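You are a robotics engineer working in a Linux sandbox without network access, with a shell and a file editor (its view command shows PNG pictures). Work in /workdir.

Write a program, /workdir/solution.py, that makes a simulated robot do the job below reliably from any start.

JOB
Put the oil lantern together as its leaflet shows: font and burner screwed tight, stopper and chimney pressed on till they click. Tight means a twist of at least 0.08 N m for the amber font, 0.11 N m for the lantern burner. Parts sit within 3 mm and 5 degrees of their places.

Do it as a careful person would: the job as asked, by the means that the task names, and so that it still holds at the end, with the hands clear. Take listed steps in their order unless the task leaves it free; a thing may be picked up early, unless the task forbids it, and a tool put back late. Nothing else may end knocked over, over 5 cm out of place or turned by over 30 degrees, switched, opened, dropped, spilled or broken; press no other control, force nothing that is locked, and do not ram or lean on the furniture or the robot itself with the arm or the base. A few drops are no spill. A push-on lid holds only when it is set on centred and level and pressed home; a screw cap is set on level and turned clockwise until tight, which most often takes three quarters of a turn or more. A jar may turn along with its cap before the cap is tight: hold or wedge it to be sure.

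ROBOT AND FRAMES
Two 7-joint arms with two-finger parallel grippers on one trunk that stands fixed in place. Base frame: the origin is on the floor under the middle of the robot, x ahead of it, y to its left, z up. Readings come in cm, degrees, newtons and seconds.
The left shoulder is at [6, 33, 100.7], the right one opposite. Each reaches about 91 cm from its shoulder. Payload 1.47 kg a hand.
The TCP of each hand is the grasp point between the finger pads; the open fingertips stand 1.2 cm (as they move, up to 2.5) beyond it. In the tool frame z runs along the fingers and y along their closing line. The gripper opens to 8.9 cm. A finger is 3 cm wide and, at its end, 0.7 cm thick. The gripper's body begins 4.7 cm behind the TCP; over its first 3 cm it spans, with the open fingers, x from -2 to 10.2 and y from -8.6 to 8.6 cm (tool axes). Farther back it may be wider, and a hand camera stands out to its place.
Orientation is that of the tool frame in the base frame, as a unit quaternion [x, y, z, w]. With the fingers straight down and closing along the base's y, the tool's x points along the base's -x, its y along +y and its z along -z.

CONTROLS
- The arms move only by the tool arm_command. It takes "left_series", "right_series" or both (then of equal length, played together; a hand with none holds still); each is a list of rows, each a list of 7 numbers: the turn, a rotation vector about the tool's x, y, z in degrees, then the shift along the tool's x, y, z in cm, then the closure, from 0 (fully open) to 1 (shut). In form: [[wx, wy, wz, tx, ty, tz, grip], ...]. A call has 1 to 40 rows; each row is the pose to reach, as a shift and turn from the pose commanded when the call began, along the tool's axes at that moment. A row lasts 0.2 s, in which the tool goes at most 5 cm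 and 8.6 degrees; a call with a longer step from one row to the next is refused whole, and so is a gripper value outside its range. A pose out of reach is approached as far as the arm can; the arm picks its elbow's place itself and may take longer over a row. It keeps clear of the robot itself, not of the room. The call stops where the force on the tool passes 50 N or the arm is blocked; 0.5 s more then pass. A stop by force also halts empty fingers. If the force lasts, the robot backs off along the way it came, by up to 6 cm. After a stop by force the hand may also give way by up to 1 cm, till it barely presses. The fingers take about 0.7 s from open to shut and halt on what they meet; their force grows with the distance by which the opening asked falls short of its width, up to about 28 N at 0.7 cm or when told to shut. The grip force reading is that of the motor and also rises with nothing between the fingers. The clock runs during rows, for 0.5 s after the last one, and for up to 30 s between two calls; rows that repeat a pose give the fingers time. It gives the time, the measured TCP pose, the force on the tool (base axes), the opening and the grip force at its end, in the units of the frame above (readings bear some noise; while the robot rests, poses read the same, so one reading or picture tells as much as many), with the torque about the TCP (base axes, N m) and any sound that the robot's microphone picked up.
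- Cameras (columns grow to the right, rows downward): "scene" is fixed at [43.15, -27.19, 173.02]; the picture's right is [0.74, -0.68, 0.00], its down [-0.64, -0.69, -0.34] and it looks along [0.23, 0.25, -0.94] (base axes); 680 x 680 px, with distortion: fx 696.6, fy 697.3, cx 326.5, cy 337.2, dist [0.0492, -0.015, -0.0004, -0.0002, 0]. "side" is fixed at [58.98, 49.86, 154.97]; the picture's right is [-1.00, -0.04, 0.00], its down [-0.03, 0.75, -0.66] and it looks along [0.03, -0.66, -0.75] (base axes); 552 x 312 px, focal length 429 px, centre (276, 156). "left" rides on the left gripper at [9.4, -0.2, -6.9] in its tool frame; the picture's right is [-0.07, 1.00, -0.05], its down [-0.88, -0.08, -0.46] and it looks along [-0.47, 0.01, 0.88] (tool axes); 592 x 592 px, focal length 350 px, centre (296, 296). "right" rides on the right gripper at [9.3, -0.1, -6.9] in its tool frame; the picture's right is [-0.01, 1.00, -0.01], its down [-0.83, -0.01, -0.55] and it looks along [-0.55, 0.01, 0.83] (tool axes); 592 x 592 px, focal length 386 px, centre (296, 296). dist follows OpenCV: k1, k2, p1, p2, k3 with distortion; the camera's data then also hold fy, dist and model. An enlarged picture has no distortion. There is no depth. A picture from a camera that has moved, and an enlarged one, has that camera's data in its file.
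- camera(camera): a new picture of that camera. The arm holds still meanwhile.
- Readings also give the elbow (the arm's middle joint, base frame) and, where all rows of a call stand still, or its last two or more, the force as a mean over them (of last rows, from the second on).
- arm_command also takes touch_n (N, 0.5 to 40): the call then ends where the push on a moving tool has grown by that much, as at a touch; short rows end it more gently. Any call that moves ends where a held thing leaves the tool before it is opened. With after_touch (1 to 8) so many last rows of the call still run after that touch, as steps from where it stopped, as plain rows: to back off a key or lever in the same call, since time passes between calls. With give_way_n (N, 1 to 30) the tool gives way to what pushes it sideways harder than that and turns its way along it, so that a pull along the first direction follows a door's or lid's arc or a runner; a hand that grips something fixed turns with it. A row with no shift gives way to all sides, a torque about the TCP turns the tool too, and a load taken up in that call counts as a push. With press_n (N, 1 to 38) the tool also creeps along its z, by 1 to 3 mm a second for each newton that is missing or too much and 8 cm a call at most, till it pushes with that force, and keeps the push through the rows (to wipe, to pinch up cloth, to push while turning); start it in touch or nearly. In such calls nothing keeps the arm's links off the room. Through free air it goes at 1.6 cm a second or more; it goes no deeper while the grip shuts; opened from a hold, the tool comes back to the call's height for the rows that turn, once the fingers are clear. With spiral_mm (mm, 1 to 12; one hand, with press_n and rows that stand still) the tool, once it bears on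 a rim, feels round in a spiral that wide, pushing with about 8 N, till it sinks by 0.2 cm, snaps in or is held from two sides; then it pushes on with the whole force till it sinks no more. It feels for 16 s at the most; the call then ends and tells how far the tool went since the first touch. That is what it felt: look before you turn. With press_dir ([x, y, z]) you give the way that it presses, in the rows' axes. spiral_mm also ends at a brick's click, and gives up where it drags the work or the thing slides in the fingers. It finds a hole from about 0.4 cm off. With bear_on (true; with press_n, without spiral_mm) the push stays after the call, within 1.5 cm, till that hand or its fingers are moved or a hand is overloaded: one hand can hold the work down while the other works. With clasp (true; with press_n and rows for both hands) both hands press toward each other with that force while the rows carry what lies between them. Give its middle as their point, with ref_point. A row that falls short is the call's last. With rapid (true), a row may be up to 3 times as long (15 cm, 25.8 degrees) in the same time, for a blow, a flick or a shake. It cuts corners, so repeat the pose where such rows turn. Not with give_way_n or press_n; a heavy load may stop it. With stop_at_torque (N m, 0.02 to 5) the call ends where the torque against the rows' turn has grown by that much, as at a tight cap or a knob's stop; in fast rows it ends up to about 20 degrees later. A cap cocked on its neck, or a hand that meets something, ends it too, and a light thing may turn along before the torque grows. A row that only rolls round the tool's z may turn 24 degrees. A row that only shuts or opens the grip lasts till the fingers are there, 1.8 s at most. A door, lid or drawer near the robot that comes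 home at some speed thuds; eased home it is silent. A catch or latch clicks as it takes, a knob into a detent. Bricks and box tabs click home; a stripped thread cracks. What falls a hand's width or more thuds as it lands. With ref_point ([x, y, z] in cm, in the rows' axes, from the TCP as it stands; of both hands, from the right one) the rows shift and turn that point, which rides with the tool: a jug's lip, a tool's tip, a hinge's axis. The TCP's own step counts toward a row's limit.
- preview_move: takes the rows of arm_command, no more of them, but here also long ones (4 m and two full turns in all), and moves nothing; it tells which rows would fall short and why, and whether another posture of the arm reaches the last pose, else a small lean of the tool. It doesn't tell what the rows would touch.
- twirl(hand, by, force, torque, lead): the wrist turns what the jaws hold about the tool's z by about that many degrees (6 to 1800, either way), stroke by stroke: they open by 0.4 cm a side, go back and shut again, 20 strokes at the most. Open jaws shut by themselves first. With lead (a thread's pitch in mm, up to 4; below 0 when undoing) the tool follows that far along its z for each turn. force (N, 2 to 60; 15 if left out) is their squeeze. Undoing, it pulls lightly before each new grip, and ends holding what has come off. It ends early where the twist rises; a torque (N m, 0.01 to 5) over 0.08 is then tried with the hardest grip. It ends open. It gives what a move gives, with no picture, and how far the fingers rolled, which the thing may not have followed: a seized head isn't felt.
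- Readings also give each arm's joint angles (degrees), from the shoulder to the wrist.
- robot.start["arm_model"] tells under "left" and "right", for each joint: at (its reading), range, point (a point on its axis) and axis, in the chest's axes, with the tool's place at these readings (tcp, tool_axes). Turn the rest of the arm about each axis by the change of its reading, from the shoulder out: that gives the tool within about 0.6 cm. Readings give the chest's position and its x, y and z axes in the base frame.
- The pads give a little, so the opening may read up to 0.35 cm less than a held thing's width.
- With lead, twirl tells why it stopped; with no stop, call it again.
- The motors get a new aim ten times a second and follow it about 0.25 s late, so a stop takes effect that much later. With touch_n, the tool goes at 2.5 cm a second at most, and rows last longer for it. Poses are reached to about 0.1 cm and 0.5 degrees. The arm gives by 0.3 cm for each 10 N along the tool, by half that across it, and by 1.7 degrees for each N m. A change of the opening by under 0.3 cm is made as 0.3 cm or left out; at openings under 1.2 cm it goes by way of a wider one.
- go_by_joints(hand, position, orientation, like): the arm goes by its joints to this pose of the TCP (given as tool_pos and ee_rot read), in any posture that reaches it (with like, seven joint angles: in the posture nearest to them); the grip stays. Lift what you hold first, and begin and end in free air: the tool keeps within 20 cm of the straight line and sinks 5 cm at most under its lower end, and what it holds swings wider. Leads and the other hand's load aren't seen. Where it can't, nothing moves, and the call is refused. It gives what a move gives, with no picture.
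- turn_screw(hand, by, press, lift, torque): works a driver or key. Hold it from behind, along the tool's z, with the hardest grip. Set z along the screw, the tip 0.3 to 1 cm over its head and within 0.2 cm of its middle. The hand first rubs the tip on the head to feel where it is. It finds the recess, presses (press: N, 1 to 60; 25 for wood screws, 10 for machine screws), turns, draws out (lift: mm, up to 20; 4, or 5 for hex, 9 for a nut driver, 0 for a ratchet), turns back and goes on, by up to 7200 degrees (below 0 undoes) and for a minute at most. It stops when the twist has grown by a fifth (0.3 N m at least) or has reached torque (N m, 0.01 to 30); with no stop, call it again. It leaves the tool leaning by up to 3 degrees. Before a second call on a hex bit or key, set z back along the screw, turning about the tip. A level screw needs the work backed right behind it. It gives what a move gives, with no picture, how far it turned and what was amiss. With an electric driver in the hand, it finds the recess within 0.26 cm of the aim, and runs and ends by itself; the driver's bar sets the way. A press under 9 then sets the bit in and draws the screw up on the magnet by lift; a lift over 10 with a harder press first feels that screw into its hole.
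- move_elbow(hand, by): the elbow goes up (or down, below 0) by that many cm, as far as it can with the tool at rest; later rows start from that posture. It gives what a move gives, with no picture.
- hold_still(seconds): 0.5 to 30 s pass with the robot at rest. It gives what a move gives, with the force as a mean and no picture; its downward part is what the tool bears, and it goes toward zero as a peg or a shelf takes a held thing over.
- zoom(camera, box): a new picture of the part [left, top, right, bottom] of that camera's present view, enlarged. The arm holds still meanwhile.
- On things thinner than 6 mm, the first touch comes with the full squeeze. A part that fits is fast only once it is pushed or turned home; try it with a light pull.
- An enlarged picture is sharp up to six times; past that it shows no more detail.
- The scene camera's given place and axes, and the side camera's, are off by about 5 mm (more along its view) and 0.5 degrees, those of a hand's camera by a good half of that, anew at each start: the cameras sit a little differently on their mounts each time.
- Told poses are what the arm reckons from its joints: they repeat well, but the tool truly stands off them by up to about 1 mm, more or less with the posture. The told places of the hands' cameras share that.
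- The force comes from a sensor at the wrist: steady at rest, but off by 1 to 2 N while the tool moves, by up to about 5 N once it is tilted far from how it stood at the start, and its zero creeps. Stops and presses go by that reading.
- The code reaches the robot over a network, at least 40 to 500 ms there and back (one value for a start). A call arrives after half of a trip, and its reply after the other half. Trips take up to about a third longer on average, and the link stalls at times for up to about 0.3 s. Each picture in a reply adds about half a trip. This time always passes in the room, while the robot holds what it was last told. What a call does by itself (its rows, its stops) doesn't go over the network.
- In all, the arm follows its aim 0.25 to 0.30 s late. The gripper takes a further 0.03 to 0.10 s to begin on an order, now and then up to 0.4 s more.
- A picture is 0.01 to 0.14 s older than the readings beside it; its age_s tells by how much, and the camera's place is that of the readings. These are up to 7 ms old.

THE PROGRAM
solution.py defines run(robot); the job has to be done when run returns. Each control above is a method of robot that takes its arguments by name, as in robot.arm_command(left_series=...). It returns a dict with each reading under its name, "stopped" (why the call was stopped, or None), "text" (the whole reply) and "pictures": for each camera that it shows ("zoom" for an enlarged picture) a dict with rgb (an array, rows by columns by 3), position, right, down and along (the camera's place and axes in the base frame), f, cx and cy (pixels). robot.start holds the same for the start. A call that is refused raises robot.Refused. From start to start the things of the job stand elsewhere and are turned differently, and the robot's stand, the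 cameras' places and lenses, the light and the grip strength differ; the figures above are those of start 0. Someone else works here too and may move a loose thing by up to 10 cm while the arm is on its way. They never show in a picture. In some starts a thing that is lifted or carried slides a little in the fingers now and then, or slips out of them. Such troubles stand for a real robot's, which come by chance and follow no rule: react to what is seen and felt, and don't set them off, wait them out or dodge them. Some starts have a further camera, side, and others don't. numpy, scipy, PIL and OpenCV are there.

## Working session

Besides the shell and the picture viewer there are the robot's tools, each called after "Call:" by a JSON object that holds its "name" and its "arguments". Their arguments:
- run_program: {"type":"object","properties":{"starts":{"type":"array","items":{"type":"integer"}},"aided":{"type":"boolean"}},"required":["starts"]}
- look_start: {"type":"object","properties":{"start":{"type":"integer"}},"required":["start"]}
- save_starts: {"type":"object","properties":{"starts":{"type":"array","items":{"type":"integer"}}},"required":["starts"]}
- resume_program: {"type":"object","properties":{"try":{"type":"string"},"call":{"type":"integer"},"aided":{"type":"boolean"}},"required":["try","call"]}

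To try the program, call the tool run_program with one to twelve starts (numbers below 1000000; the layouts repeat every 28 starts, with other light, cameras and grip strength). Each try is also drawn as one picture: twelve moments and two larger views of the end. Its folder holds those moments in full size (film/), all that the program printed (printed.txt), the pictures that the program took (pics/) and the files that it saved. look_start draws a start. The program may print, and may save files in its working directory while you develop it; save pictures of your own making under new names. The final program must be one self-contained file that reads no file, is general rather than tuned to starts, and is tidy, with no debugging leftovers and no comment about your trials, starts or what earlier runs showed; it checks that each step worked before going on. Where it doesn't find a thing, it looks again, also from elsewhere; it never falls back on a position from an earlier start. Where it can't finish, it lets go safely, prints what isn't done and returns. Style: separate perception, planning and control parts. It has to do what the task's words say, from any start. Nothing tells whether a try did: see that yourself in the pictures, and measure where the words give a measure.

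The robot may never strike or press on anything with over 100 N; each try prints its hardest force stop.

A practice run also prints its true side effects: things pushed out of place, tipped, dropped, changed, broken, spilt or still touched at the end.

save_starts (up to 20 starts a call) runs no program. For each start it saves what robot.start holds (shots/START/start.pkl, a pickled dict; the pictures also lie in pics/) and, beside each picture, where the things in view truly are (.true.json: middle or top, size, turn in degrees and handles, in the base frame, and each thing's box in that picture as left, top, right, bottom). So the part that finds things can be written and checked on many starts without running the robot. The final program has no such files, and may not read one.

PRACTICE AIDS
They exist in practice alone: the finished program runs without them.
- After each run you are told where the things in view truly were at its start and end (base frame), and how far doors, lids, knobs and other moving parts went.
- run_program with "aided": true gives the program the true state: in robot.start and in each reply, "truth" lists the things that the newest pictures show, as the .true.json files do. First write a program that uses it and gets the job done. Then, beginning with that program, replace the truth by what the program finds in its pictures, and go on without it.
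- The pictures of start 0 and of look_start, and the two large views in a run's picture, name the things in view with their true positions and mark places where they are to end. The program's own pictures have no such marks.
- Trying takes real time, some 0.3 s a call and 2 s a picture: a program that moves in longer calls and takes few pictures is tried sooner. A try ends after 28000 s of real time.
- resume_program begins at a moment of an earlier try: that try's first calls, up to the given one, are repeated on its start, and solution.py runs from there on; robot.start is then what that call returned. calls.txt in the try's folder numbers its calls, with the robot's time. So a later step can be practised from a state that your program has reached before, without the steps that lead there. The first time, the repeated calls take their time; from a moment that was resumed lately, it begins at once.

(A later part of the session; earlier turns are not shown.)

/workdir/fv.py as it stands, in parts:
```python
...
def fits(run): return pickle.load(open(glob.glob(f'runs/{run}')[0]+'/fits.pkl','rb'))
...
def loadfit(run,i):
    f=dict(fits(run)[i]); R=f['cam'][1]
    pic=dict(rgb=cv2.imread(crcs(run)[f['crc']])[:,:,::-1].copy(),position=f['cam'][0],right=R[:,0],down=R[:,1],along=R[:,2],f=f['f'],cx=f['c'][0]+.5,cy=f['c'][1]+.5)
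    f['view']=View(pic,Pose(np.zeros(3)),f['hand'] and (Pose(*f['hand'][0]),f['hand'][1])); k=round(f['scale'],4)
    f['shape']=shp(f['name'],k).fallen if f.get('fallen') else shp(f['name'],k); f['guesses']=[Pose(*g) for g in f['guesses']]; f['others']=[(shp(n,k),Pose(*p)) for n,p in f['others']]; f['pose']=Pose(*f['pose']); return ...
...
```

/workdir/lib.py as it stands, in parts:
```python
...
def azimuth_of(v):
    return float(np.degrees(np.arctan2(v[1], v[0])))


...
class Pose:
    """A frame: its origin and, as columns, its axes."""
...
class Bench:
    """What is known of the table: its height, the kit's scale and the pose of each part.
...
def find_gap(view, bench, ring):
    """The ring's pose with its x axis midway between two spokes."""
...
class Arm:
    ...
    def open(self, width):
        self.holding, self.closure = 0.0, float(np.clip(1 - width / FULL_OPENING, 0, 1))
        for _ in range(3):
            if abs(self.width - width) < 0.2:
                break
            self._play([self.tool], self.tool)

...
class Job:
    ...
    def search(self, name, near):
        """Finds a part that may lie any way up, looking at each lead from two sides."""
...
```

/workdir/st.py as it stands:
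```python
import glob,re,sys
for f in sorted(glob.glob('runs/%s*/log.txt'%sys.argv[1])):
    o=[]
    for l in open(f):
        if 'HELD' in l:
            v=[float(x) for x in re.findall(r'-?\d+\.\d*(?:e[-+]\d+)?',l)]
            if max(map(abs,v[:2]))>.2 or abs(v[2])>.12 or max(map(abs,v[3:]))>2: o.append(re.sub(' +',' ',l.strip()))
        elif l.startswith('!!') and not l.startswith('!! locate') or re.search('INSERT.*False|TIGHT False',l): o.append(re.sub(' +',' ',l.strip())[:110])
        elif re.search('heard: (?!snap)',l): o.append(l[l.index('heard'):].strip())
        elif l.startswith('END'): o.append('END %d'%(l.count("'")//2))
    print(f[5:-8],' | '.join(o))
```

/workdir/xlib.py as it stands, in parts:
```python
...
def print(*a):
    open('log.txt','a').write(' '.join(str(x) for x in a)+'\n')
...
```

```bash
cd /workdir && python3 st.py 028 | sed 's/ | !! set_on Slipped injected//g; s/!! //g' | cut -c1-700; cat > af <<'E'
#!/bin/bash
# af RUN_START 'pattern' N [regex]: log after first match of pattern
f=/workdir/runs/${1/_/_start}/log.txt; n=$(grep -nE "$2" $f | head -1 | cut -d: -f1)
tail -n +$((n-4)) $f | grep -E "${4:-!!|RIGHT|ANY2|TRUE|plan|^> (stand_up|draw_out|search|move_lantern|set_on)}" | sed -E 's/ +/ /g' | cut -c1-${W:-140} | head -$3
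E
chmod +x af; ./af 028_0 '> fit shade' 30
```

```text
028_start0 set_on Slipped a part slipped out of the fingers | INJECT burner 0.28 | heard: pop | INJECT wick 0.23 | take Trouble the robot refused a move: it found no way there; nothing moved | search Trouble the robot refused a move: it found no way there; nothing moved | search Trouble the robot refused a move: it found no way there; nothing moved | heard: thud | INJECT spreader 0.15 | reach_down Trouble the fingers met something on their way down | heard: pop | set_on Slipped a part slipped out of the fingers | plan Hemmed there is no way to stand the shade up | plan Hemmed there is no way to stand the shade up | plan Hemmed there is no way to stand the shade up | plan Hemmed there is no w
028_start13 heard: thud | INJECT wick 0.44 | HELD wick [-0.17 -0.07 0.3 ] [ 0.37 -0.99 0. ] | INSERT wick False left [-0.11 -0.05 1.99] F [0.49 0.09 0.97] | INSERT wick False left [-0.06 0.02 2.15] F [ 0.29 -0.26 -0.2 ] | INJECT spreader 0.32 | END 8
028_start14 INJECT stopper 0.13 | take Trouble the fingers missed the stopper | INJECT burner 0.34 | heard: thud | INJECT spreader 0.24 | reach_down Trouble the fingers met something on their way down | reach_down Trouble the fingers met something on their way down | reach_down Trouble the fingers met something on their way down | END 8
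028_start16 INJECT stopper 0.32 | HELD ring [-0.04 -0.16 0.35] [ 4.77 -0.31 -0.01] | INJECT burner 0.41 | heard: thud | INJECT wick 0.32 | reach_down Trouble the fingers met something on their way down | reach_down Trouble the fingers met something on their way down | reach_down Trouble the fingers met something on their way down | END 8
028_start3 INJECT stopper 0.08 | transfer Hemmed there is no way to take the stopper and set it down | transfer Hemmed there is no way to take the stopper and set it down | draw_out Trouble the hand can't stand upright over the stopper | transfer Hemmed there is no way to take the stopper and set it down | draw_out Trouble the hand can't stand upright over the stopper | transfer Hemmed there is no way to take the stopper and set it down | draw_out Trouble the hand can't stand upright over the stopper | END 1
028_start6 INJECT stopper 0.30 | plan Hemmed there is no way to stand the stopper up | plan Hemmed there is no way to stand the stopper up | draw_out Trouble the hand can't stand upright over the stopper | plan Hemmed there is no way to stand the stopper up | draw_out Trouble the hand can't stand upright over the stopper | plan Hemmed there is no way to stand the stopper up | draw_out Trouble the hand can't stand upright over the stopper | END 1
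028_start7 INJECT burner 0.31 | INJECT spreader 0.12 | END 8
028_start9 HELD font [-0.25 -0.11 0.3 ] [ 0.44 -0.61 0.19] | INJECT stopper 0.22 | INJECT burner 0.29 | HELD burner [ 0.03 -0.05 0.31] [-0.06 0.5 -0. ] | END 8
> set_on shade
 plan shade cost 0.49 tilt 0 roll 3 4 slack 6.39 11.15 sweep 0
 plan shade cost 0.49 tilt 0 roll 3 4 slack 6.21 11.15 sweep 0
 TRUE opal shade [71.4, -25.7, 78.4] tilt 0 z [74.1, 82.6]
 TRUE opal shade [71.5, -25.7, 77.9] tilt 0 z [73.7, 82.1]
!! set_on Slipped a part slipped out of the fingers 
> search shade
 ANY2 fit[279] shade share 0.41 [ 71.72 -24.44 77.38] near [ 71.25 -25.58 77.89] lean 14.17 az -106.57
 ANY2 fit[281] shade share 0.61 [ 60.57 -14.9 86.2 ] near [ 60.38 -14.99 91.33] lean 105.08 az -157.41
> stand_up shade
!! plan Hemmed there is no way to stand the shade up 
> search shade
 ANY2 fit[291] shade share 0.39 [ 71.53 -24.29 77.18] near [ 71.25 -25.58 77.89] lean 14.12 az -95.62
 ANY2 fit[293] shade share 0.59 [ 60.58 -14.97 86.26] near [ 60.39 -15. 91.33] lean 108.73 az -162.87
> stand_up shade
!! plan Hemmed there is no way to stand the shade up 
> search shade
 ANY2 fit[303] shade share 0.45 [ 71.72 -24.12 77.36] near [ 71.25 -25.58 77.89] lean 18.12 az -103.46
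 ANY2 fit[305] shade share 0.66 [ 60.6 -14.89 86.3 ] near [ 60.36 -15.01 91.33] lean 106.26 az -160.31
> stand_up shade
!! plan Hemmed there is no way to stand the shade up 
> search shade
 ANY2 fit[315] shade share 0.39 [ 71.64 -24.13 77.35] near [ 71.25 -25.58 77.89] lean 17.96 az -100.03
 ANY2 fit[317] shade share 0.61 [ 60.57 -14.95 86.16] near [ 60.37 -14.99 91.33] lean 108.67 az -164.29
> stand_up shade
!! plan Hemmed there is no way to stand the shade up 
> search shade
 ANY2 fit[327] shade share 0.39 [ 71.61 -24.08 77.38] near [ 71.25 -25.58 77.89] lean 18.33 az -98.66
 ANY2 fit[329] shade share 0.62 [ 60.57 -15.02 86.15] near [ 60.38 -14.99 91.33] lean 109.01 az -166.88
> stand_up shade
```

```bash
cd /workdir && W=210 ./af 028_0 'heard: pop' 8 . ; echo; W=200 ./af 028_0 'refused a move' 9 .; echo;  ./af 028_0 'INJECT spreader' 40 '!!|RIGHT|ANY2.*0\.[5-9]. \[|TRUE|plan|^> (stand_up|draw_out|move_lantern|set_on)|stopped|pop'
```

```text
 #409 866.70 screw/tighten 7 [ 68.79 -12.25 88.88] F [-1.1 0.1 10.2] M 0.04 w 4.64 q 17 42 1 69 -2 67 34 
 #410 868.80 screw/tighten 7 [ 68.79 -12.25 88.88] F [-1. -0. 10.] M 0.05 w 4.64 q 18 42 0 69 -1 67 39 
 #411 870.80 screw/tighten 7 [ 68.8 -12.24 88.88] F [-1.6 -0.5 10.1] M 0.05 w 4.64 q 18 42 0 69 0 68 45 
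 TRUE filler stopper [69.2, -9.4, 83.6] tilt 2 z [82.8, 84.4]
 #412 872.80 screw/tighten 7 [ 68.8 -12.24 88.88] F [-1.6 -0.3 9.8] M 0.10 w 4.64 q 19 42 -1 68 0 68 51 heard: pop
 #413 874.80 screw/tighten 7 [ 68.81 -12.25 88.87] F [-0.7 -0.2 10.1] M 0.14 w 4.64 q 20 42 -2 68 1 68 58 
 #414 877.00 screw/tighten 8 [ 68.81 -12.25 88.86] F [-0.8 0.2 10.3] M 0.21 w 4.61 q 21 42 -4 68 2 68 65 
 TIGHT True 0.21

 plan wick cost 19.47 tilt 0 roll 56 1 slack 15.77 12.40 sweep 0
 #534 1113.20 _travel/travel 3 [50.97 -8.54 92.87] F [ 0.1 0.1 -0.2] M -0.01 w 2.75 q -7 41 62 85 136 -65 -148 
 #535 1117.70 _travel/travel 19 [ 27.86 -41.88 108.17] F [ 0.1 -0. -0. ] M 0.01 w 2.75 q -111 44 133 119 149 -93 -140 
 #536 1117.70 park/swing_to [ 27.86 -41.88 108.17] F [ 0.1 -0. -0. ] M 0.01 w 2.75 q -111 44 133 119 149 -93 -140 
!! take Trouble the robot refused a move: it found no way there; nothing moved 
> put_back
 #537 1119.00 let_go/rise 3 [ 27.86 -41.87 108.17] F [ 0. 0.1 -0.1] M 0.01 w 2.75 q -111 44 133 119 149 -93 -140 
> survey wick
 fit[162] confirm ring share 0.67 [ 60.33 -15.03 84.33] d [-0.07 -0.23 0. ] lean 0.00

 TRUE flame spreader [61.7, -4.1, 86.2] tilt 18 z [84.6, 87.7]
 TRUE flame spreader [72.7, -12.0, 74.5] tilt 84 z [73.3, 75.6]
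!! INJECT spreader 0.15
!! set_on Slipped injected 
 TRUE flame spreader [72.8, -12.1, 74.4] tilt 81 z [73.2, 75.6]
 ANY2 fit[223] spreader share 0.57 [ 60.38 -15.05 88.85] near [ 60.35 -15.03 89.21] lean 174.19 az 101.05
 ANY2 fit[239] spreader share 0.67 [ 72.7 -11.87 74.33] near [ 72.72 -11.88 74.27] lean 80.92 az 148.50
> stand_up spreader
 RIGHT spreader cost 45.39 7/-21/131 59/-7/-9 goal [55.7 -5.87 73.72] lean 0.00 grip [-1.07 0. 3.44]
 RIGHT spreader cost 2.99 0/0/-49 1/0/0 goal [56.79 -2.23 74.16] lean 81.00 grip [2.35 0. 2.31]
 TRUE flame spreader [72.8, -12.0, 75.4] tilt 81 z [74.2, 76.6]
 TRUE flame spreader [55.8, -3.1, 75.6] tilt 81 z [74.4, 76.8]
 TRUE flame spreader [55.9, -3.0, 74.4] tilt 81 z [73.2, 75.6]
 TRUE flame spreader [55.8, -2.8, 74.4] tilt 81 z [73.3, 75.4]
 ANY2 fit[242] spreader share 0.63 [55.65 -2.71 74.31] near [55.7 -2.85 74.32] lean 80.76 az -152.74
 RIGHT spreader cost 20.87 55/-5/-3 -24/-4/10 goal [55.65 -5.71 73.72] lean 0.00 grip [0.01 0. 4.41]
 RIGHT spreader cost 20.91 55/-3/-4 -24/-4/10 goal [55.63 -5.73 73.72] lean 0.00 grip [0.01 0. 4.41]
 TRUE flame spreader [55.8, -2.9, 75.3] tilt 81 z [74.3, 76.4]
 TRUE flame spreader [55.7, -5.8, 76.3] tilt 2 z [75.0, 77.5]
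 TRUE flame spreader [55.8, -5.9, 75.0] tilt 2 z [73.7, 76.3]
 ANY2 fit[245] spreader share 0.75 [55.72 -5.79 74.98] near [55.75 -5.75 74.96] lean 0.12 az 86.12
> set_on spreader
 plan spreader cost 8.38 tilt 0 roll 71 1 slack 15.54 12.09 sweep 0
 plan spreader cost 8.38 tilt 0 roll 71 1 slack 15.54 12.09 sweep 0
 #752 1526.40 reach_down/lower 11 [55.62 -5.1 79.81] F [-0.4 0.2 1. ] M -0.01 w 2.48 q 11 32 19 103 -15 46 -61 stopped in row 6 (right hand)
!! reach_down Trouble the fingers met something on their way down 
 ANY2 fit[258] spreader share 0.80 [55.72 -5.8 74.96] near [55.77 -5.8 74.95] lean 0.30 az 83.39
> set_on spreader
 plan spreader cost 8.54 tilt 0 roll 74 1 slack 15.57 12.07 sweep 0
 plan spreader cost 7.34 tilt 0 roll 54 1 slack 15.34 12.07 sweep 0
 TRUE flame spreader [55.8, -5.9, 75.9] tilt 1 z [74.7, 77.2]
 TRUE flame spreader [60.5, -15.2, 91.9] tilt 1 z [90.7, 93.2]
 TRUE flame spreader [60.4, -15.2, 90.6] tilt 0 z [89.4, 91.9]
 TRUE flame spreader [60.5, -15.1, 89.2] tilt 0 z [88.0, 90.5]
> set_on chimney
 plan chimney cost 0.39 tilt 0 roll -4 1 slack 18.69 9.88 sweep 0
 plan chimney cost 0.39 tilt 0 roll -4 1 slack 18.57 9.88 sweep 0
 TRUE glass chimney [58.5, -28.6, 81.2] tilt 0 z [74.7, 87.7]
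 TRUE glass chimney [60.4, -15.2, 98.4] tilt 0 z [91.9, 104.9]
 TRUE glass chimney [60.5, -15.1, 94.4] tilt 0 z [87.9, 100.9]
```

```bash
cd /workdir && R='!!|RIGHT|ANY2.*0\.[5-9]. \[|TRUE|plan|^> (stand_up|draw_out|move_lantern|set_on)|stopped|pop|take/grip'; ./af 028_14 'INJECT stopper' 22 "$R"; echo; ./af 028_14 'INJECT spreader' 44 "$R"; echo; ./af 028_16 'INJECT wick' 34 "$R"
```

```text
 TRUE filler stopper [64.1, 15.0, 80.7] tilt 0 z [79.9, 81.5]
 TRUE filler stopper [64.6, 14.5, 75.5] tilt 90 z [74.6, 76.5]
!! INJECT stopper 0.13
!! set_on Slipped injected 
 ANY2 fit[57] stopper share 0.66 [69.84 -7.47 83.79] near [69.85 -7.48 84.6 ] lean 0.24 az 171.65
 ANY2 fit[66] stopper share 0.57 [58.12 9.88 77.44] near [58.38 10.12 76.78] lean 20.63 az -99.77
 ANY2 fit[79] stopper share 0.64 [64.67 14.42 75.5 ] near [64.68 14.42 75.37] lean 90.28 az -32.49
> stand_up stopper
 RIGHT stopper cost 38.68 9/3/109 0/0/-15 goal [68.41 5.65 75.5 ] lean 90.00 grip [2.2 0. 2.24]
 RIGHT stopper cost 38.21 9/3/109 0/0/-15 goal [68.35 5.65 75.5 ] lean 90.00 grip [ 2.2 -0. 2.24]
 #222 591.40 take/grip 3 [65.62 13.32 77.69] F [-0.1 -0.1 0.1] M 0.00 w 1.36 q 29 71 20 40 -17 60 -105 
 TRUE filler stopper [64.6, 14.5, 76.5] tilt 90 z [75.5, 77.4]
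 TRUE filler stopper [67.6, 5.5, 76.8] tilt 90 z [75.8, 77.8]
 TRUE filler stopper [67.5, 5.4, 76.7] tilt 90 z [75.8, 77.7]
 TRUE filler stopper [67.5, 5.5, 75.5] tilt 90 z [74.6, 76.5]
 TRUE filler stopper [67.7, 5.0, 75.5] tilt 90 z [74.8, 76.2]
 TRUE filler stopper [67.6, 5.2, 75.5] tilt 90 z [74.7, 76.4]
 ANY2 fit[87] stopper share 0.61 [67.6 5.17 75.46] near [67.59 5.43 75.54] lean 89.29 az -163.65
 RIGHT stopper cost 67.96 58/-13/-15 6/-19/106 goal [62.5 2.26 74.87] lean 10.00 grip [-0.4 0. 3.28]
 RIGHT stopper cost 63.96 58/-13/-15 6/-19/106 goal [62.54 2.28 74.87] lean 10.00 grip [-0.4 0. 3.28]
 TRUE shade ring [54.9, -6.0, 76.7] tilt 0 z [74.8, 78.6]
 TRUE filler stopper [74.4, 7.2, 75.5] tilt 90 z [74.6, 76.5]

 TRUE flame spreader [55.8, 4.6, 85.4] tilt 1 z [84.1, 86.7]
 TRUE flame spreader [55.6, 4.0, 76.1] tilt 2 z [74.8, 77.4]
!! INJECT spreader 0.24
!! set_on Slipped injected 
 TRUE flame spreader [55.6, 4.0, 76.1] tilt 0 z [74.9, 77.3]
 ANY2 fit[191] spreader share 0.77 [55.67 3.96 76.08] near [55.67 3.95 76.05] lean 0.24 az 161.49
> set_on spreader
 plan spreader cost 4.87 tilt 0 roll 9 -4 slack 9.79 14.30 sweep 0
 plan spreader cost 4.87 tilt 0 roll 9 -4 slack 9.80 14.30 sweep 0
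 #625 1552.00 reach_down/lower 11 [56.11 4.45 80.97] F [-0.2 -0.1 1.3] M -0.02 w 2.56 q 15 43 28 85 -23 56 3 stopped in row 6 (right hand): 
!! reach_down Trouble the fingers met something on their way down 
 ANY2 fit[204] spreader share 0.78 [55.67 3.99 76.06] near [55.67 3.95 76.05] lean 0.47 az -155.07
> set_on spreader
 plan spreader cost 5.04 tilt 0 roll 12 -4 slack 9.79 14.31 sweep 0
 plan spreader cost 5.04 tilt 0 roll 12 -4 slack 9.79 14.31 sweep 0
 #656 1597.20 reach_down/lower 11 [56.09 4.53 80.93] F [-0.2 -0.1 1.4] M -0.01 w 2.56 q 14 44 30 85 -24 57 0 stopped in row 6 (right hand): 
!! reach_down Trouble the fingers met something on their way down 
 ANY2 fit[217] spreader share 0.74 [55.67 3.98 76.06] near [55.67 3.95 76.05] lean 0.41 az -108.04
> set_on spreader
 plan spreader cost 4.99 tilt 0 roll 12 -4 slack 9.78 14.30 sweep 0
 plan spreader cost 4.99 tilt 0 roll 12 -4 slack 9.79 14.30 sweep 0
 #690 1648.80 reach_down/lower 11 [56.16 4.5 80.96] F [-0.1 0.1 1. ] M -0.01 w 2.56 q 15 43 27 85 -22 56 0 stopped in row 6 (right hand): th
!! reach_down Trouble the fingers met something on their way down 
 ANY2 fit[230] spreader share 0.76 [55.68 3.98 76.1 ] near [55.67 3.95 76.05] lean 0.79 az -143.75
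> set_on spreader
 plan spreader cost 5.07 tilt 0 roll 13 -4 slack 9.78 14.31 sweep 0
 plan spreader cost 5.07 tilt 0 roll 13 -4 slack 9.78 14.31 sweep 0
 #722 1695.80 take/grip 3 [56.08 4.57 78.7 ] F [ 0. -0.6 0.1] M -0.02 w 1.59 q 14 46 29 85 -26 55 1 
 TRUE flame spreader [55.6, 4.1, 77.1] tilt 1 z [75.8, 78.4]
 TRUE flame spreader [53.4, -6.2, 93.0] tilt 1 z [91.7, 94.3]
 TRUE flame spreader [53.4, -6.2, 91.8] tilt 0 z [90.5, 93.0]
 TRUE flame spreader [53.5, -6.0, 91.8] tilt 0 z [90.6, 93.1]
 TRUE flame spreader [53.4, -6.2, 91.9] tilt 0 z [90.6, 93.1]
 TRUE flame spreader [53.4, -6.2, 90.3] tilt 0 z [89.1, 91.6]
> set_on chimney
 plan chimney cost 0.46 tilt 0 roll 3 -4 slack 13.05 11.86 sweep 0
 plan chimney cost 0.46 tilt 0 roll 3 -4 slack 13.07 11.86 sweep 0
 #745 1737.30 take/grip 3 [ 61.56 -16.2 87.77] F [-0.1 0. 0.1] M -0.01 w 3.28 q -4 28 25 97 -13 57 5 
 TRUE glass chimney [61.5, -16.1, 82.3] tilt 0 z [75.8, 88.8]
 TRUE glass chimney [53.4, -6.3, 99.7] tilt 0 z [93.2, 106.1]
 TRUE glass chimney [53.4, -6.1, 95.5] tilt 0 z [89.0, 102.0]
 TRUE glass chimney [53.4, -6.1, 94.3] tilt 0 z [87.8, 100.8]
 #765 1775.50 press_home/lower 12 [ 53.42 -6.13 103.31] F [ 0.3 -0.2 0.4] M -0.01 w 2.00 q 3 15 30 89 -8 78 4 stopped in row 8 (right hand):
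> set_on shade

 TRUE round wick [61.5, -7.6, 84.5] tilt 0 z [83.4, 85.6]
 TRUE round wick [60.5, -6.6, 76.1] tilt 61 z [74.5, 77.7]
!! INJECT wick 0.32
!! set_on Slipped injected 
 ANY2 fit[185] wick share 0.92 [60.47 -6.66 76.09] near [60.28 -6.53 76.44] lean 118.80 az -47.35
> stand_up wick
 RIGHT wick cost 22.24 21/-32/-83 -20/-14/36 goal [ 60.47 -10.66 74.82] lean 0.00 grip [-0.11 -0. 3.48]
 RIGHT wick cost 22.24 21/-32/-83 -20/-14/36 goal [ 60.46 -10.66 74.82] lean 0.00 grip [-0.11 -0. 3.48]
 #592 1557.80 take/grip 3 [59.39 -6.23 78.38] F [-0. -0. 0.1] M 0.13 w 1.82 q 37 34 -2 106 -59 41 146 
 TRUE round wick [60.6, -6.7, 77.0] tilt 61 z [75.4, 78.7]
 TRUE round wick [60.4, -10.6, 77.1] tilt 1 z [76.0, 78.3]
 TRUE round wick [60.5, -10.7, 75.9] tilt 1 z [74.8, 77.1]
 #597 1576.20 set_down/lower 15 [61.26 -9.3 77.97] F [0.5 0.9 0.1] M 0.02 w 1.82 q 12 62 30 56 -37 91 -17 stopped in row 14 (right hand): th
 ANY2 fit[188] wick share 0.96 [ 60.43 -10.72 75.82] near [ 60.5 -10.68 75.98] lean 0.18 az -54.54
> set_on wick
 plan wick cost 19.79 tilt 0 roll 61 -2 slack 13.24 8.69 sweep 0
 plan wick cost 20.39 tilt 0 roll 71 -2 slack 13.34 8.69 sweep 0
 #614 1612.40 reach_down/lower 11 [ 60.45 -10.07 80.42] F [1. 1.2 0.6] M -0.02 w 2.67 q -6 39 35 96 -28 52 -53 stopped in row 7 (right hand)
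!! reach_down Trouble the fingers met something on their way down 
 ANY2 fit[203] wick share 0.94 [ 60.42 -10.71 75.9 ] near [ 60.38 -10.68 75.93] lean 0.06 az -91.20
> set_on wick
 plan wick cost 20.20 tilt 0 roll 67 -2 slack 13.30 8.63 sweep 0
 plan wick cost 20.20 tilt 0 roll 67 -2 slack 13.27 8.63 sweep 0
 #649 1674.70 reach_down/lower 10 [ 60.5 -10.07 80.39] F [ 0.7 0.6 -0.4] M -0.04 w 2.67 q -5 39 34 96 -27 52 -50 stopped in row 7 (right han
!! reach_down Trouble the fingers met something on their way down 
 ANY2 fit[218] wick share 0.94 [ 60.43 -10.71 75.91] near [ 60.38 -10.68 75.93] lean 0.06 az 56.85
> set_on wick
 plan wick cost 19.73 tilt 0 roll 60 -2 slack 13.21 8.61 sweep 0
 plan wick cost 20.33 tilt 0 roll 70 -2 slack 13.31 8.61 sweep 0
 #685 1740.90 reach_down/lower 10 [60.44 -9.99 80.44] F [1.1 1.2 0.2] M 0.00 w 2.71 q -6 40 35 96 -28 52 -52 stopped in row 7 (right hand): 
!! reach_down Trouble the fingers met something on their way down 
 ANY2 fit[228] wick share 0.93 [ 60.44 -10.7 75.94] near [ 60.38 -10.68 75.93] lean 0.14 az 63.47
> set_on wick
 plan wick cost 19.77 tilt 0 roll 60 -2 slack 13.20 8.60 sweep 0
```

```bash
cd /workdir
ls runs/028_start0 runs/028_start0/pics | head -16; grep -c "pop" runs/02[1-8]*/log.txt | grep -v ":0"; grep -nE "heard|^> (screw|fit|press_home)|TIGHT" runs/028_start0/log.txt | sed -E 's/ +/ /g' | cut -c1-60,110-250 | head -30; n=$(grep -n "> screw burner" runs/028_start0/log.txt | cut -d: -f1); tail -n +$n runs/028_start0/log.txt | grep -E "twirl|tighten" | head -24 | sed -E 's/ +/ /g' | awk '{print $3, $0}' | sed -E 's/^([^ ]+).* M /\1 M /' | cut -c1-200
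```

```text
runs/028_start0:
calls.txt
film
film.png
fits.pkl
log.txt
pics
printed.txt
solution.py

runs/028_start0/pics:
000_left.json
000_left.png
000_right.json
000_right.png
000_scene.json
runs/028_start0/log.txt:2
59:> fit font
124:> screw font
158: TIGHT True 0.48
172:> fit stopper
213:> press_home stopper
224: #165 344.50 press/shift 3 [69.63 -9.02 86.79] F [-2.5 -d: snap
235:> fit ring
279:> fit ring
323:> fit ring
354:> fit burner
430:> fit burner
503:> screw burner
544: #412 872.80 screw/tighten 7 [ 68.8 -12.24 88.88] F [-1.eard: pop
547: TIGHT True 0.21
559:> fit wick
668:> fit wick
785:> fit wick
816:> fit spreader
836: #640 1263.80 set_on/_travel 3 [60.75 -7.44 92.29] F [-00 heard: thud
890:> fit spreader
989:> fit spreader
1019:> fit chimney
1054: #819 1634.90 unload/shift 3 [ 60.38 -14.96 99.63] F [-ard: snap
1055: #820 1636.10 unload/shift 3 [ 60.35 -15.01 99.63] F [0ard: pop
1060:> fit shade
1104:> fit shade
1134:> fit shade
1164:> fit shade
1194:> fit shade
1224:> fit shade
screw/twirl M 0.01 w 6.97 q 21 42 -4 68 2 69 77 fingers rolled: 800.0 strokes: 6
screw/twirl M 0.02 w 4.75 q 26 43 -12 67 8 70 113 fingers rolled: 119.0 strokes: 2 stopped: it has come off its thread and is still held
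screw/tighten M 0.02 w 4.64 q 13 42 7 69 -5 67 4 
screw/tighten M 0.02 w 4.64 q 13 41 7 70 -5 67 5 
screw/tighten M 0.02 w 4.64 q 13 41 7 70 -5 67 6 
screw/tighten M 0.01 w 4.64 q 13 41 7 70 -5 67 7 
screw/tighten M 0.02 w 4.64 q 13 41 6 70 -5 67 8 
screw/tighten M 0.02 w 4.64 q 14 41 6 70 -5 66 10 
screw/tighten M 0.03 w 4.64 q 14 41 6 70 -4 67 12 
screw/tighten M 0.03 w 4.64 q 14 41 5 70 -4 67 14 
screw/tighten M 0.03 w 4.64 q 15 41 5 69 -4 67 17 
screw/tighten M 0.03 w 4.64 q 15 41 4 69 -4 67 19 
screw/tighten M 0.03 w 4.64 q 15 41 4 69 -3 67 22 
screw/tighten M 0.03 w 4.64 q 16 41 3 69 -3 67 26 
screw/tighten M 0.03 w 4.64 q 16 41 2 69 -2 67 30 
screw/tighten M 0.04 w 4.64 q 17 42 1 69 -2 67 34 
screw/tighten M 0.05 w 4.64 q 18 42 0 69 -1 67 39 
screw/tighten M 0.05 w 4.64 q 18 42 0 69 0 68 45 
screw/tighten M 0.10 w 4.64 q 19 42 -1 68 0 68 51 heard: pop
screw/tighten M 0.14 w 4.64 q 20 42 -2 68 1 68 58 
screw/tighten M 0.21 w 4.61 q 21 42 -4 68 2 68 65 
```

```bash
cd /workdir && sed -n '235,354p' runs/028_start0/log.txt | grep -vE "confirm|travel" | sed -E 's/ +/ /g' | cut -c1-130 | grep -E "!!|TRUE|plan|fit\[|HELD|INSERT|>" | head -60; sed -n '1040,1059p' runs/028_start0/log.txt | sed -E 's/ +/ /g' | cut -c1-150; sed -n '430,558p' runs/028_start0/log.txt | grep "fit\[" | tail -5 | cut -c1-80
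```

```text
> fit ring
> set_on ring
> take ring
 plan ring cost 1.13 tilt 0 roll -4 14 slack 17.74 6.30 sweep 0
 TRUE shade ring [54.4, -18.3, 75.6] tilt 0 z [73.7, 77.5]
 fit[46] locate ring share 0.05 [ 55.39 -11.76 73.73] d [-0.76 -0.16 0.01] lean 0.00
!! locate Lost the ring is not where it was 
> face ring
 fit[47] locate ring share 0.04 [ 57.14 -12.55 73.72] d [ 0.99 -0.95 0. ] lean 0.00
!! locate Lost the ring is not where it was 
> face ring
 fit[48] locate ring share 0.05 [ 57.05 -12.01 73.71] d [ 0.9 -0.41 -0. ] lean 0.00
!! locate Lost the ring is not where it was 
> face ring
 fit[49] locate ring share 0.06 [ 57.66 -11.97 73.71] d [ 1.52 -0.37 -0.01] lean 0.00
!! locate Lost the ring is not where it was 
> put_back
> survey ring
 fit[51] find_filler filler share 0.37 [69.29 -9.14 82.25] d [3.51 3.2 0.01] lean 0.00
> face font
 fit[58] locate font share 0.89 [ 68.83 -12.24 77.5 ] d [ 0.03 0.1 -0.02] lean 0.00
 fit[59] find_filler filler share 0.27 [69.08 -9.28 82.21] d [ 3.28 2.96 -0.01] lean 0.00
> search ring
 ANY2 fit[60] ring share 0.89 [ 54.26 -18.2 75.59] near [ 54.24 -18.15 75.57] lean 0.05 az -178.22
> fit ring
> set_on ring
> take ring
 plan ring cost 0.89 tilt 0 roll 2 -12 slack 22.36 4.02 sweep 0
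 fit[62] locate ring share 0.86 [ 54.26 -18.17 73.71] d [-0.01 0.03 -0.02] lean 0.00
 plan ring cost 0.95 tilt 0 roll 3 -12 slack 22.44 4.02 sweep 0
> reach_down [ 52.07 -13.69 78.38]
 TRUE shade ring [54.2, -18.4, 76.6] tilt 0 z [74.6, 78.5]
 TRUE shade ring [57.6, -16.7, 75.6] tilt 1 z [73.7, 77.6]
!! set_on Slipped a part slipped out of the fingers 
> put_back
> survey ring
 fit[64] find_filler filler share 0.38 [69.29 -9.14 82.25] d [3.51 3.2 0.01] lean 0.00
> face font
 fit[71] locate font share 0.88 [ 68.83 -12.26 77.5 ] d [ 0.02 0.08 -0.02] lean 0.00
 fit[72] find_filler filler share 0.24 [68.89 -9.03 82.23] d [3.09 3.23 0.01] lean 0.00
> search ring
 ANY2 fit[73] ring share 0.88 [ 57.52 -16.55 75.59] near [ 57.48 -16.54 75.57] lean 0.09 az -116.36
> fit ring
> set_on ring
> take ring
 plan ring cost 1.00 tilt 0 roll 14 2 slack 19.76 5.29 sweep 0
 fit[75] locate ring share 0.82 [ 57.5 -16.55 73.69] d [-0.02 0. -0.04] lean 0.00
 plan ring cost 0.99 tilt 0 roll 14 2 slack 19.78 5.29 sweep 0
> reach_down [ 54.5 -12.57 78.37]
 TRUE shade ring [57.7, -16.7, 76.6] tilt 0 z [74.7, 78.5]
 TRUE shade ring [65.4, -14.2, 88.7] tilt 1 z [86.7, 90.6]
 fit[76] held ring share 0.80 [ 65.31 -14.04 86.74] d [ 0.1 -0.07 -0.02] lean 0.68
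 HELD ring [0.06 0.1 0.02] [ 0.35 0.05 -0. ]
 fit[77] locate font share 0.93 [ 68.8 -12.25 77.51] d [-0.02 0.01 -0.01] lean 0.00
> insert ring [66.64 -7.69 88.83]
 TRUE shade ring [68.9, -12.5, 86.8] tilt 0 z [84.9, 88.7]
 TRUE shade ring [68.9, -12.4, 86.2] tilt 0 z [84.3, 88.1]
 INSERT ring True left [0.02 0.05 0.09] F [-0.03 -0.06 1.14]
> check ring
 fit[78] locate ring share 0.80 [ 68.82 -12.23 84.31] d [ 0.01 -0.01 -0.02] lean 0.90
> insert chimney [ 60.39 -14.99 99.5 ]
 TRUE glass chimney [60.5, -15.1, 94.4] tilt 0 z [87.9, 100.9]
 #809 1615.70 _travel/travel 8 [ 60.4 -14.94 100.8 ] F [-0.1 0.1 -0.7] M 0.00 w 3.28 q 0 20 23 85 -8 75 4 
 #810 1617.90 insert/settle 8 [ 60.39 -14.92 100.73] F [ 0.2 0. -0.7] M 0.01 w 3.28 q 0 20 23 84 -9 76 4 
 #811 1620.10 insert/settle 8 [ 60.32 -14.99 100.79] F [ 0.1 -0.1 -0.8] M 0.00 w 3.28 q 0 20 23 85 -8 75 4 
 #812 1622.30 insert/settle 8 [ 60.36 -14.97 100.77] F [-0. -0.3 -0.7] M 0.00 w 3.28 q 0 20 23 85 -8 75 4 
 TRUE glass chimney [60.5, -15.1, 93.2] tilt 0 z [86.7, 99.7]
 #813 1627.70 insert/lower 21 [ 60.38 -15. 99.65] F [-0.1 -0.1 2.7] M 0.00 w 3.28 q 0 20 23 87 -9 73 4 stopped in row 21 (right hand): the force on th
 #814 1628.80 lower/wait [ 60.38 -15. 99.66] F [-0.1 -0.1 1. ] M 0.02 w 3.28 q 0 20 23 87 -9 73 4 
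 INSERT chimney True left [-0.01 -0.01 0.06] F [-0.06 -0.07 0.97]
 #815 1630.00 press/shift 3 [ 60.4 -14.98 99.65] F [-0.9 -0.4 4.8] M 0.01 w 3.28 q 0 20 23 87 -9 73 4 
 #816 1631.20 press/shift 3 [ 60.47 -14.94 99.64] F [-1.6 -0.4 8.7] M 0.01 w 3.28 q 0 20 23 87 -9 73 4 
 #817 1632.50 press/shift 3 [ 60.47 -14.95 99.63] F [-1.6 -0.2 10.1] M 0.01 w 3.28 q 0 20 23 87 -9 73 4 
 #818 1633.70 unload/shift 3 [ 60.34 -14.98 99.62] F [0.9 0.4 4.6] M 0.00 w 3.28 q 0 20 23 87 -8 73 4 
 #819 1634.90 unload/shift 3 [ 60.38 -14.96 99.63] F [-0. 0.1 3.6] M 0.02 w 3.28 q 0 20 23 87 -9 73 4 heard: snap
 #820 1636.10 unload/shift 3 [ 60.35 -15.01 99.63] F [0.7 0.9 2.7] M 0.01 w 3.28 q 0 20 23 87 -8 73 4 heard: pop
 #821 1637.10 let_go/open 1 [ 60.36 -15. 99.53] F [0.2 0.5 1. ] M -0.01 w 4.88 q 0 20 23 87 -9 73 4 
 #822 1639.50 let_go/rise 9 [ 60.31 -14.99 103.49] F [-0. 0.3 0.4] M 0.00 w 4.88 q 0 20 23 81 -8 80 3 
> check chimney
 fit[268] locate chimney share 0.97 [ 60.34 -14.99 86.73] d [-0.11 -0.09 0.01] lean 0.05
  fit[120] held burner share 0.90 [ 68.79 -12.25  89.54] d [ 0.02  0.01 -0.05] l
  fit[121] locate font share 0.90 [ 68.85 -12.26  77.54] d [0.06 0.04 0.01] lean
  fit[122] locate burner share 0.93 [ 68.79 -12.17  84.17] d [-0.01  0.04  0.03]
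  fit[123] locate burner share 0.94 [ 68.8  -12.18  83.84] d [ 0.   -0.01 -0.01]
  fit[124] locate burner share 0.94 [ 68.8  -12.27  83.79] d [-0.   -0.08 -0.03]
```

```bash
cd /workdir && python3 fv.py 3 380 028_0:78,121,122,123,124,125
```

```text
(no output)
```

View /workdir/v/a.png

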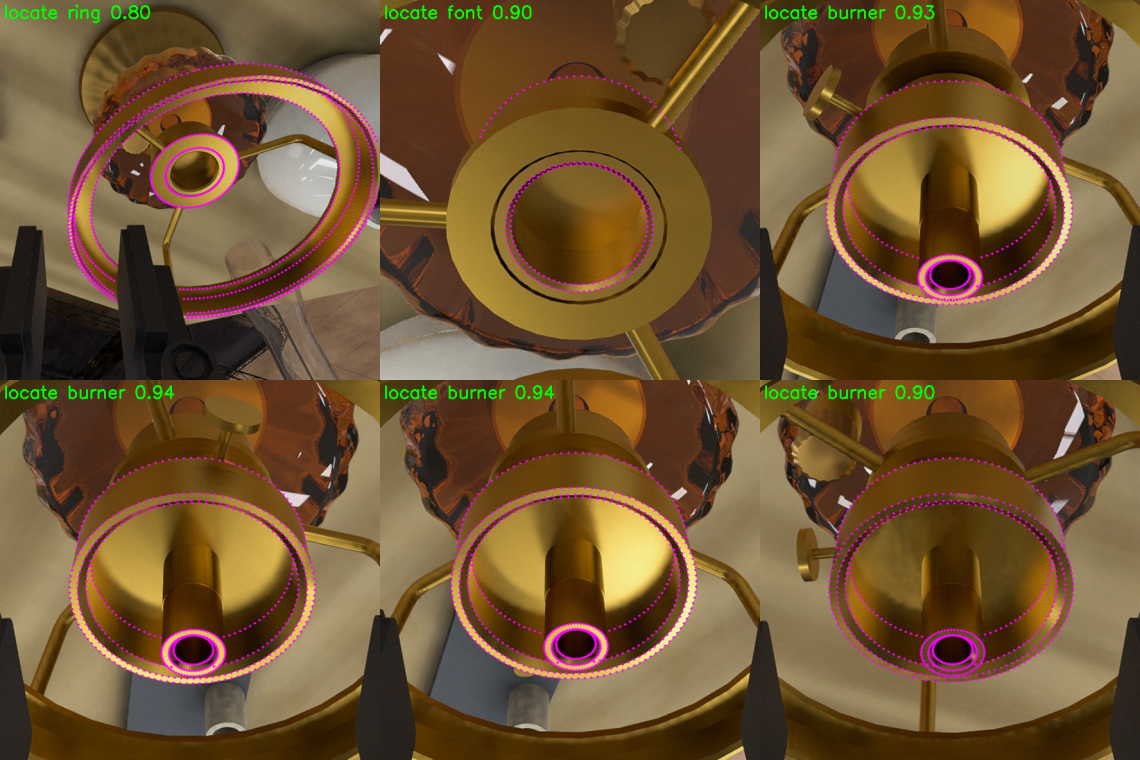

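```bash
cd /workdir && cat > sp.py <<'E'
from fv import *
import re
for run in sorted(glob.glob('runs/%s*'%sys.argv[1])):
    run=run[5:]; F=fits(run); L=open(f'runs/{run}/log.txt').read()
    def idx(after,pat):
        m=re.search(r'fit\[(\d+)\] '+pat,L[L.index(after):]) if after in L else None; return m and int(m.group(1))
    i,j,k=idx('> check ring','locate ring'),idx('> check stopper','locate stopper'),idx('> check burner','locate burner')
    if not k: continue
    r,s=Pose(*F[i]['pose']),Pose(*F[j]['pose']); a=azimuth_of(s.p-r.p); b=Bench(F[i]['scale'],r); f=loadfit(run,i); g=loadfit(run,k)
    print(run,'planned %d'%((azimuth_of(r.R[:,0])+60-a)%120),'seen %d'%((azimuth_of(find_gap(f['view'],b,r).R[:,0])+60-a)%120),'after burner %d'%((azimuth_of(find_gap(g['view'],b,Pose(np.r_[g['pose'].p[:2],r.p[2]])).R[:,0])+60-a)%120), 'tighten steps',L[L.index('> screw burner'):].count('screw/tighten'))
E
python3 sp.py 028; python3 sp.py 026
```

```text
028_start0 planned 110 seen 111 after burner 107 tighten steps 19
028_start13 planned 28 seen 30 after burner 20 tighten steps 5
028_start14 planned 89 seen 87 after burner 78 tighten steps 8
028_start16 planned 24 seen 23 after burner 19 tighten steps 6
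028_start7 planned 28 seen 30 after burner 28 tighten steps 9
028_start9 planned 45 seen 43 after burner 17 tighten steps 8
026_start101 planned 45 seen 47 after burner 27 tighten steps 6
026_start102 planned 88 seen 88 after burner 73 tighten steps 5
026_start103 planned 44 seen 42 after burner 28 tighten steps 8
026_start104 planned 88 seen 87 after burner 88 tighten steps 7
026_start106 planned 89 seen 91 after burner 88 tighten steps 6
026_start107 planned 92 seen 93 after burner 85 tighten steps 6
026_start108 planned 27 seen 27 after burner 24 tighten steps 9
026_start109 planned 46 seen 45 after burner 28 tighten steps 12
026_start110 planned 27 seen 25 after burner 23 tighten steps 9
026_start111 planned 91 seen 90 after burner 81 tighten steps 6
```

```bash
cd /workdir && python3 - <<'E'
import re,glob
for f in sorted(glob.glob('runs/02[678]*/log.txt')):
    L=[l for l in open(f) if ' q ' in l]; Q=[list(map(int,l.split(' q ')[1].split()[:7])) for l in L]
    print(f[5:-8],min(q[5] for q in Q),max(abs(q[4]) for q in Q),max(abs(q[2]) for q in Q),end=' | ')
print()
L=[re.sub(r' +',' ',re.sub(r'F \[.* q ','q ',l.strip()))[:110] for l in open('runs/028_start0/log.txt') if ' q ' in l or 'RIGHT' in l]
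i=[k for k,l in enumerate(L) if l.startswith('#534')][0]
print('\n'.join(L[i-17:i+30]))
E
```

```text
026_start100 3 48 74 | 026_start101 2 49 81 | 026_start102 -12 48 51 | 026_start103 -11 47 49 | 026_start104 1 46 68 | 026_start105 11 43 86 | 026_start106 -10 49 84 | 026_start107 17 37 82 | 026_start108 -8 51 60 | 026_start109 13 36 86 | 026_start110 2 47 69 | 026_start111 -5 49 60 | 027_start1 -87 161 138 | 027_start10 -55 55 147 | 027_start12 -37 171 146 | 027_start3 5 48 93 | 027_start5 22 48 78 | 027_start6 -12 72 71 | 027_start7 4 42 97 | 027_start9 -51 69 163 | 028_start0 -93 166 151 | 028_start13 -10 96 146 | 028_start14 -33 149 149 | 028_start16 -80 77 151 | 028_start3 6 41 92 | 028_start6 -10 49 68 | 028_start7 4 41 97 | 028_start9 -94 147 132 | 
RIGHT wick cost 21.13 3/-2/143 59/-7/-8 goal [55.51 -5.91 74.1 ] lean 25.00 grip [-1.69 0. 2.04]
#515 1067.50 _travel/travel 3 [56.26 -2.7 79.09] q 7 36 27 101 -27 44 -125
#516 1069.70 reach_down/lower 8 [56.31 -2.73 76.44] q 8 39 26 101 -28 41 -123
#517 1071.10 take/grip 3 [56.31 -2.73 76.45] q 8 39 25 102 -29 41 -123
#518 1073.30 stand_up/lift 8 [56.31 -2.69 77.47] q 8 38 26 101 -28 42 -123
#519 1081.50 _travel/travel 35 [54.69 -6.25 77.69] q 1 53 37 135 19 -69 -30
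#520 1083.80 set_down/settle 8 [54.67 -6.26 77.85] q 2 53 36 135 20 -68 -30
#521 1086.00 set_down/settle 8 [54.63 -6.28 77.74] q 2 53 36 135 20 -69 -30
#522 1088.20 set_down/settle 8 [54.59 -6.2 77.8 ] q 2 53 36 134 20 -69 -30
#523 1090.40 set_down/settle 8 [54.62 -6.23 77.73] q 2 53 36 134 20 -69 -30
#524 1094.00 set_down/lower 15 [54.69 -6.2 76.51] q 3 56 35 133 19 -70 -29
#525 1095.00 let_go/open 1 [54.66 -6.19 76.51] q 3 55 35 133 19 -70 -30
#526 1098.70 let_go/rise 15 [54.62 -6.25 88.82] q -2 29 45 142 32 -54 -30
#527 1099.90 search/open 1 [54.63 -6.25 88.82] q -2 29 45 142 32 -54 -30
#528 1103.50 _travel/travel 15 [47.97 -2.39 92.69] q 23 46 47 76 119 -81 -126
#530 1106.40 _travel/travel 10 [50.97 -8.54 92.87] q -8 41 62 85 136 -65 -148
#532 1111.50 take/open 1 [50.97 -8.54 92.87] q -7 41 62 85 136 -65 -148
#534 1113.20 _travel/travel 3 [50.97 -8.54 92.87] q -7 41 62 85 136 -65 -148
#535 1117.70 _travel/travel 19 [ 27.86 -41.88 108.17] q -111 44 133 119 149 -93 -140
#536 1117.70 park/swing_to [ 27.86 -41.88 108.17] q -111 44 133 119 149 -93 -140
#537 1119.00 let_go/rise 3 [ 27.86 -41.87 108.17] q -111 44 133 119 149 -93 -140
#552 1127.70 _travel/travel 18 [ 56.04 -16.5 97.02] q -17 49 73 74 127 -77 -147
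#554 1129.20 search/open 1 [ 56.03 -16.5 97.03] q -17 49 73 74 127 -77 -147
#555 1130.50 _travel/travel 3 [ 56.03 -16.5 97.03] q -17 49 73 74 127 -77 -147
#556 1134.80 _travel/travel 18 [ 27.95 -42. 108.14] q -112 43 133 119 149 -92 -142
#557 1134.80 park/swing_to [ 27.95 -42. 108.14] q -112 43 133 119 149 -92 -142
#558 1136.10 let_go/rise 3 [ 27.95 -42. 108.14] q -112 43 133 119 149 -92 -142
#573 1144.90 _travel/travel 18 [ 55.98 -16.4 97.02] q -16 48 71 74 128 -77 -148
#575 1146.40 _travel/travel 3 [ 55.97 -16.4 97.03] q -16 48 71 74 128 -77 -148
#576 1150.70 _travel/travel 18 [ 27.88 -41.92 108.21] q -113 43 133 119 149 -92 -142
#577 1150.70 park/swing_to [ 27.88 -41.92 108.21] q -113 43 133 119 149 -92 -142
#578 1152.00 let_go/rise 3 [ 27.88 -41.92 108.21] q -113 43 133 119 149 -92 -142
#592 1160.50 _travel/travel 18 [ 55.94 -16.51 96.97] q -16 47 70 75 129 -76 -148
#594 1162.10 _travel/travel 3 [ 55.93 -16.5 96.97] q -16 47 70 75 129 -76 -148
#595 1166.30 _travel/travel 18 [ 28.03 -42.02 108.32] q -113 42 132 118 149 -92 -143
#596 1172.50 park/swing_to [ 27.95 -41.95 108.06] q -23 -47 0 136 0 91 -13
#597 1177.20 _travel/travel 20 [47.5 -2.77 92.54] q -13 20 67 114 -52 68 51
#599 1178.60 _travel/travel 3 [47.49 -2.8 92.76] q -13 20 67 114 -51 68 50
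#600 1183.30 _travel/travel 20 [ 28.05 -41.96 108.07] q -23 -47 0 136 0 90 -13
#601 1184.20 park/swing_to [ 28.06 -41.94 108.06] q -23 -47 1 136 0 90 -12
#602 1188.70 _travel/travel 19 [50.18 -8.58 92.78] q -5 1 34 125 -1 40 0
#604 1195.40 _travel/travel 10 [ 60.48 -10.02 93.32] q -15 25 35 98 14 55 -23
#606 1198.80 _travel/travel 13 [53.87 1.72 92.66] q 27 23 21 97 -41 62 40
#608 1204.30 take/open 1 [53.86 1.7 92.68] q 27 23 21 97 -41 63 40
#610 1208.80 _travel/travel 17 [55.36 -5.02 84.86] q 2 29 30 102 -18 53 -41
#613 1211.50 _travel/travel 7 [55.45 -5.2 81.53] q 3 32 29 103 -20 49 -40
#614 1213.80 reach_down/settle 8 [55.41 -5.16 81.59] q 3 32 29 103 -20 49 -40
```

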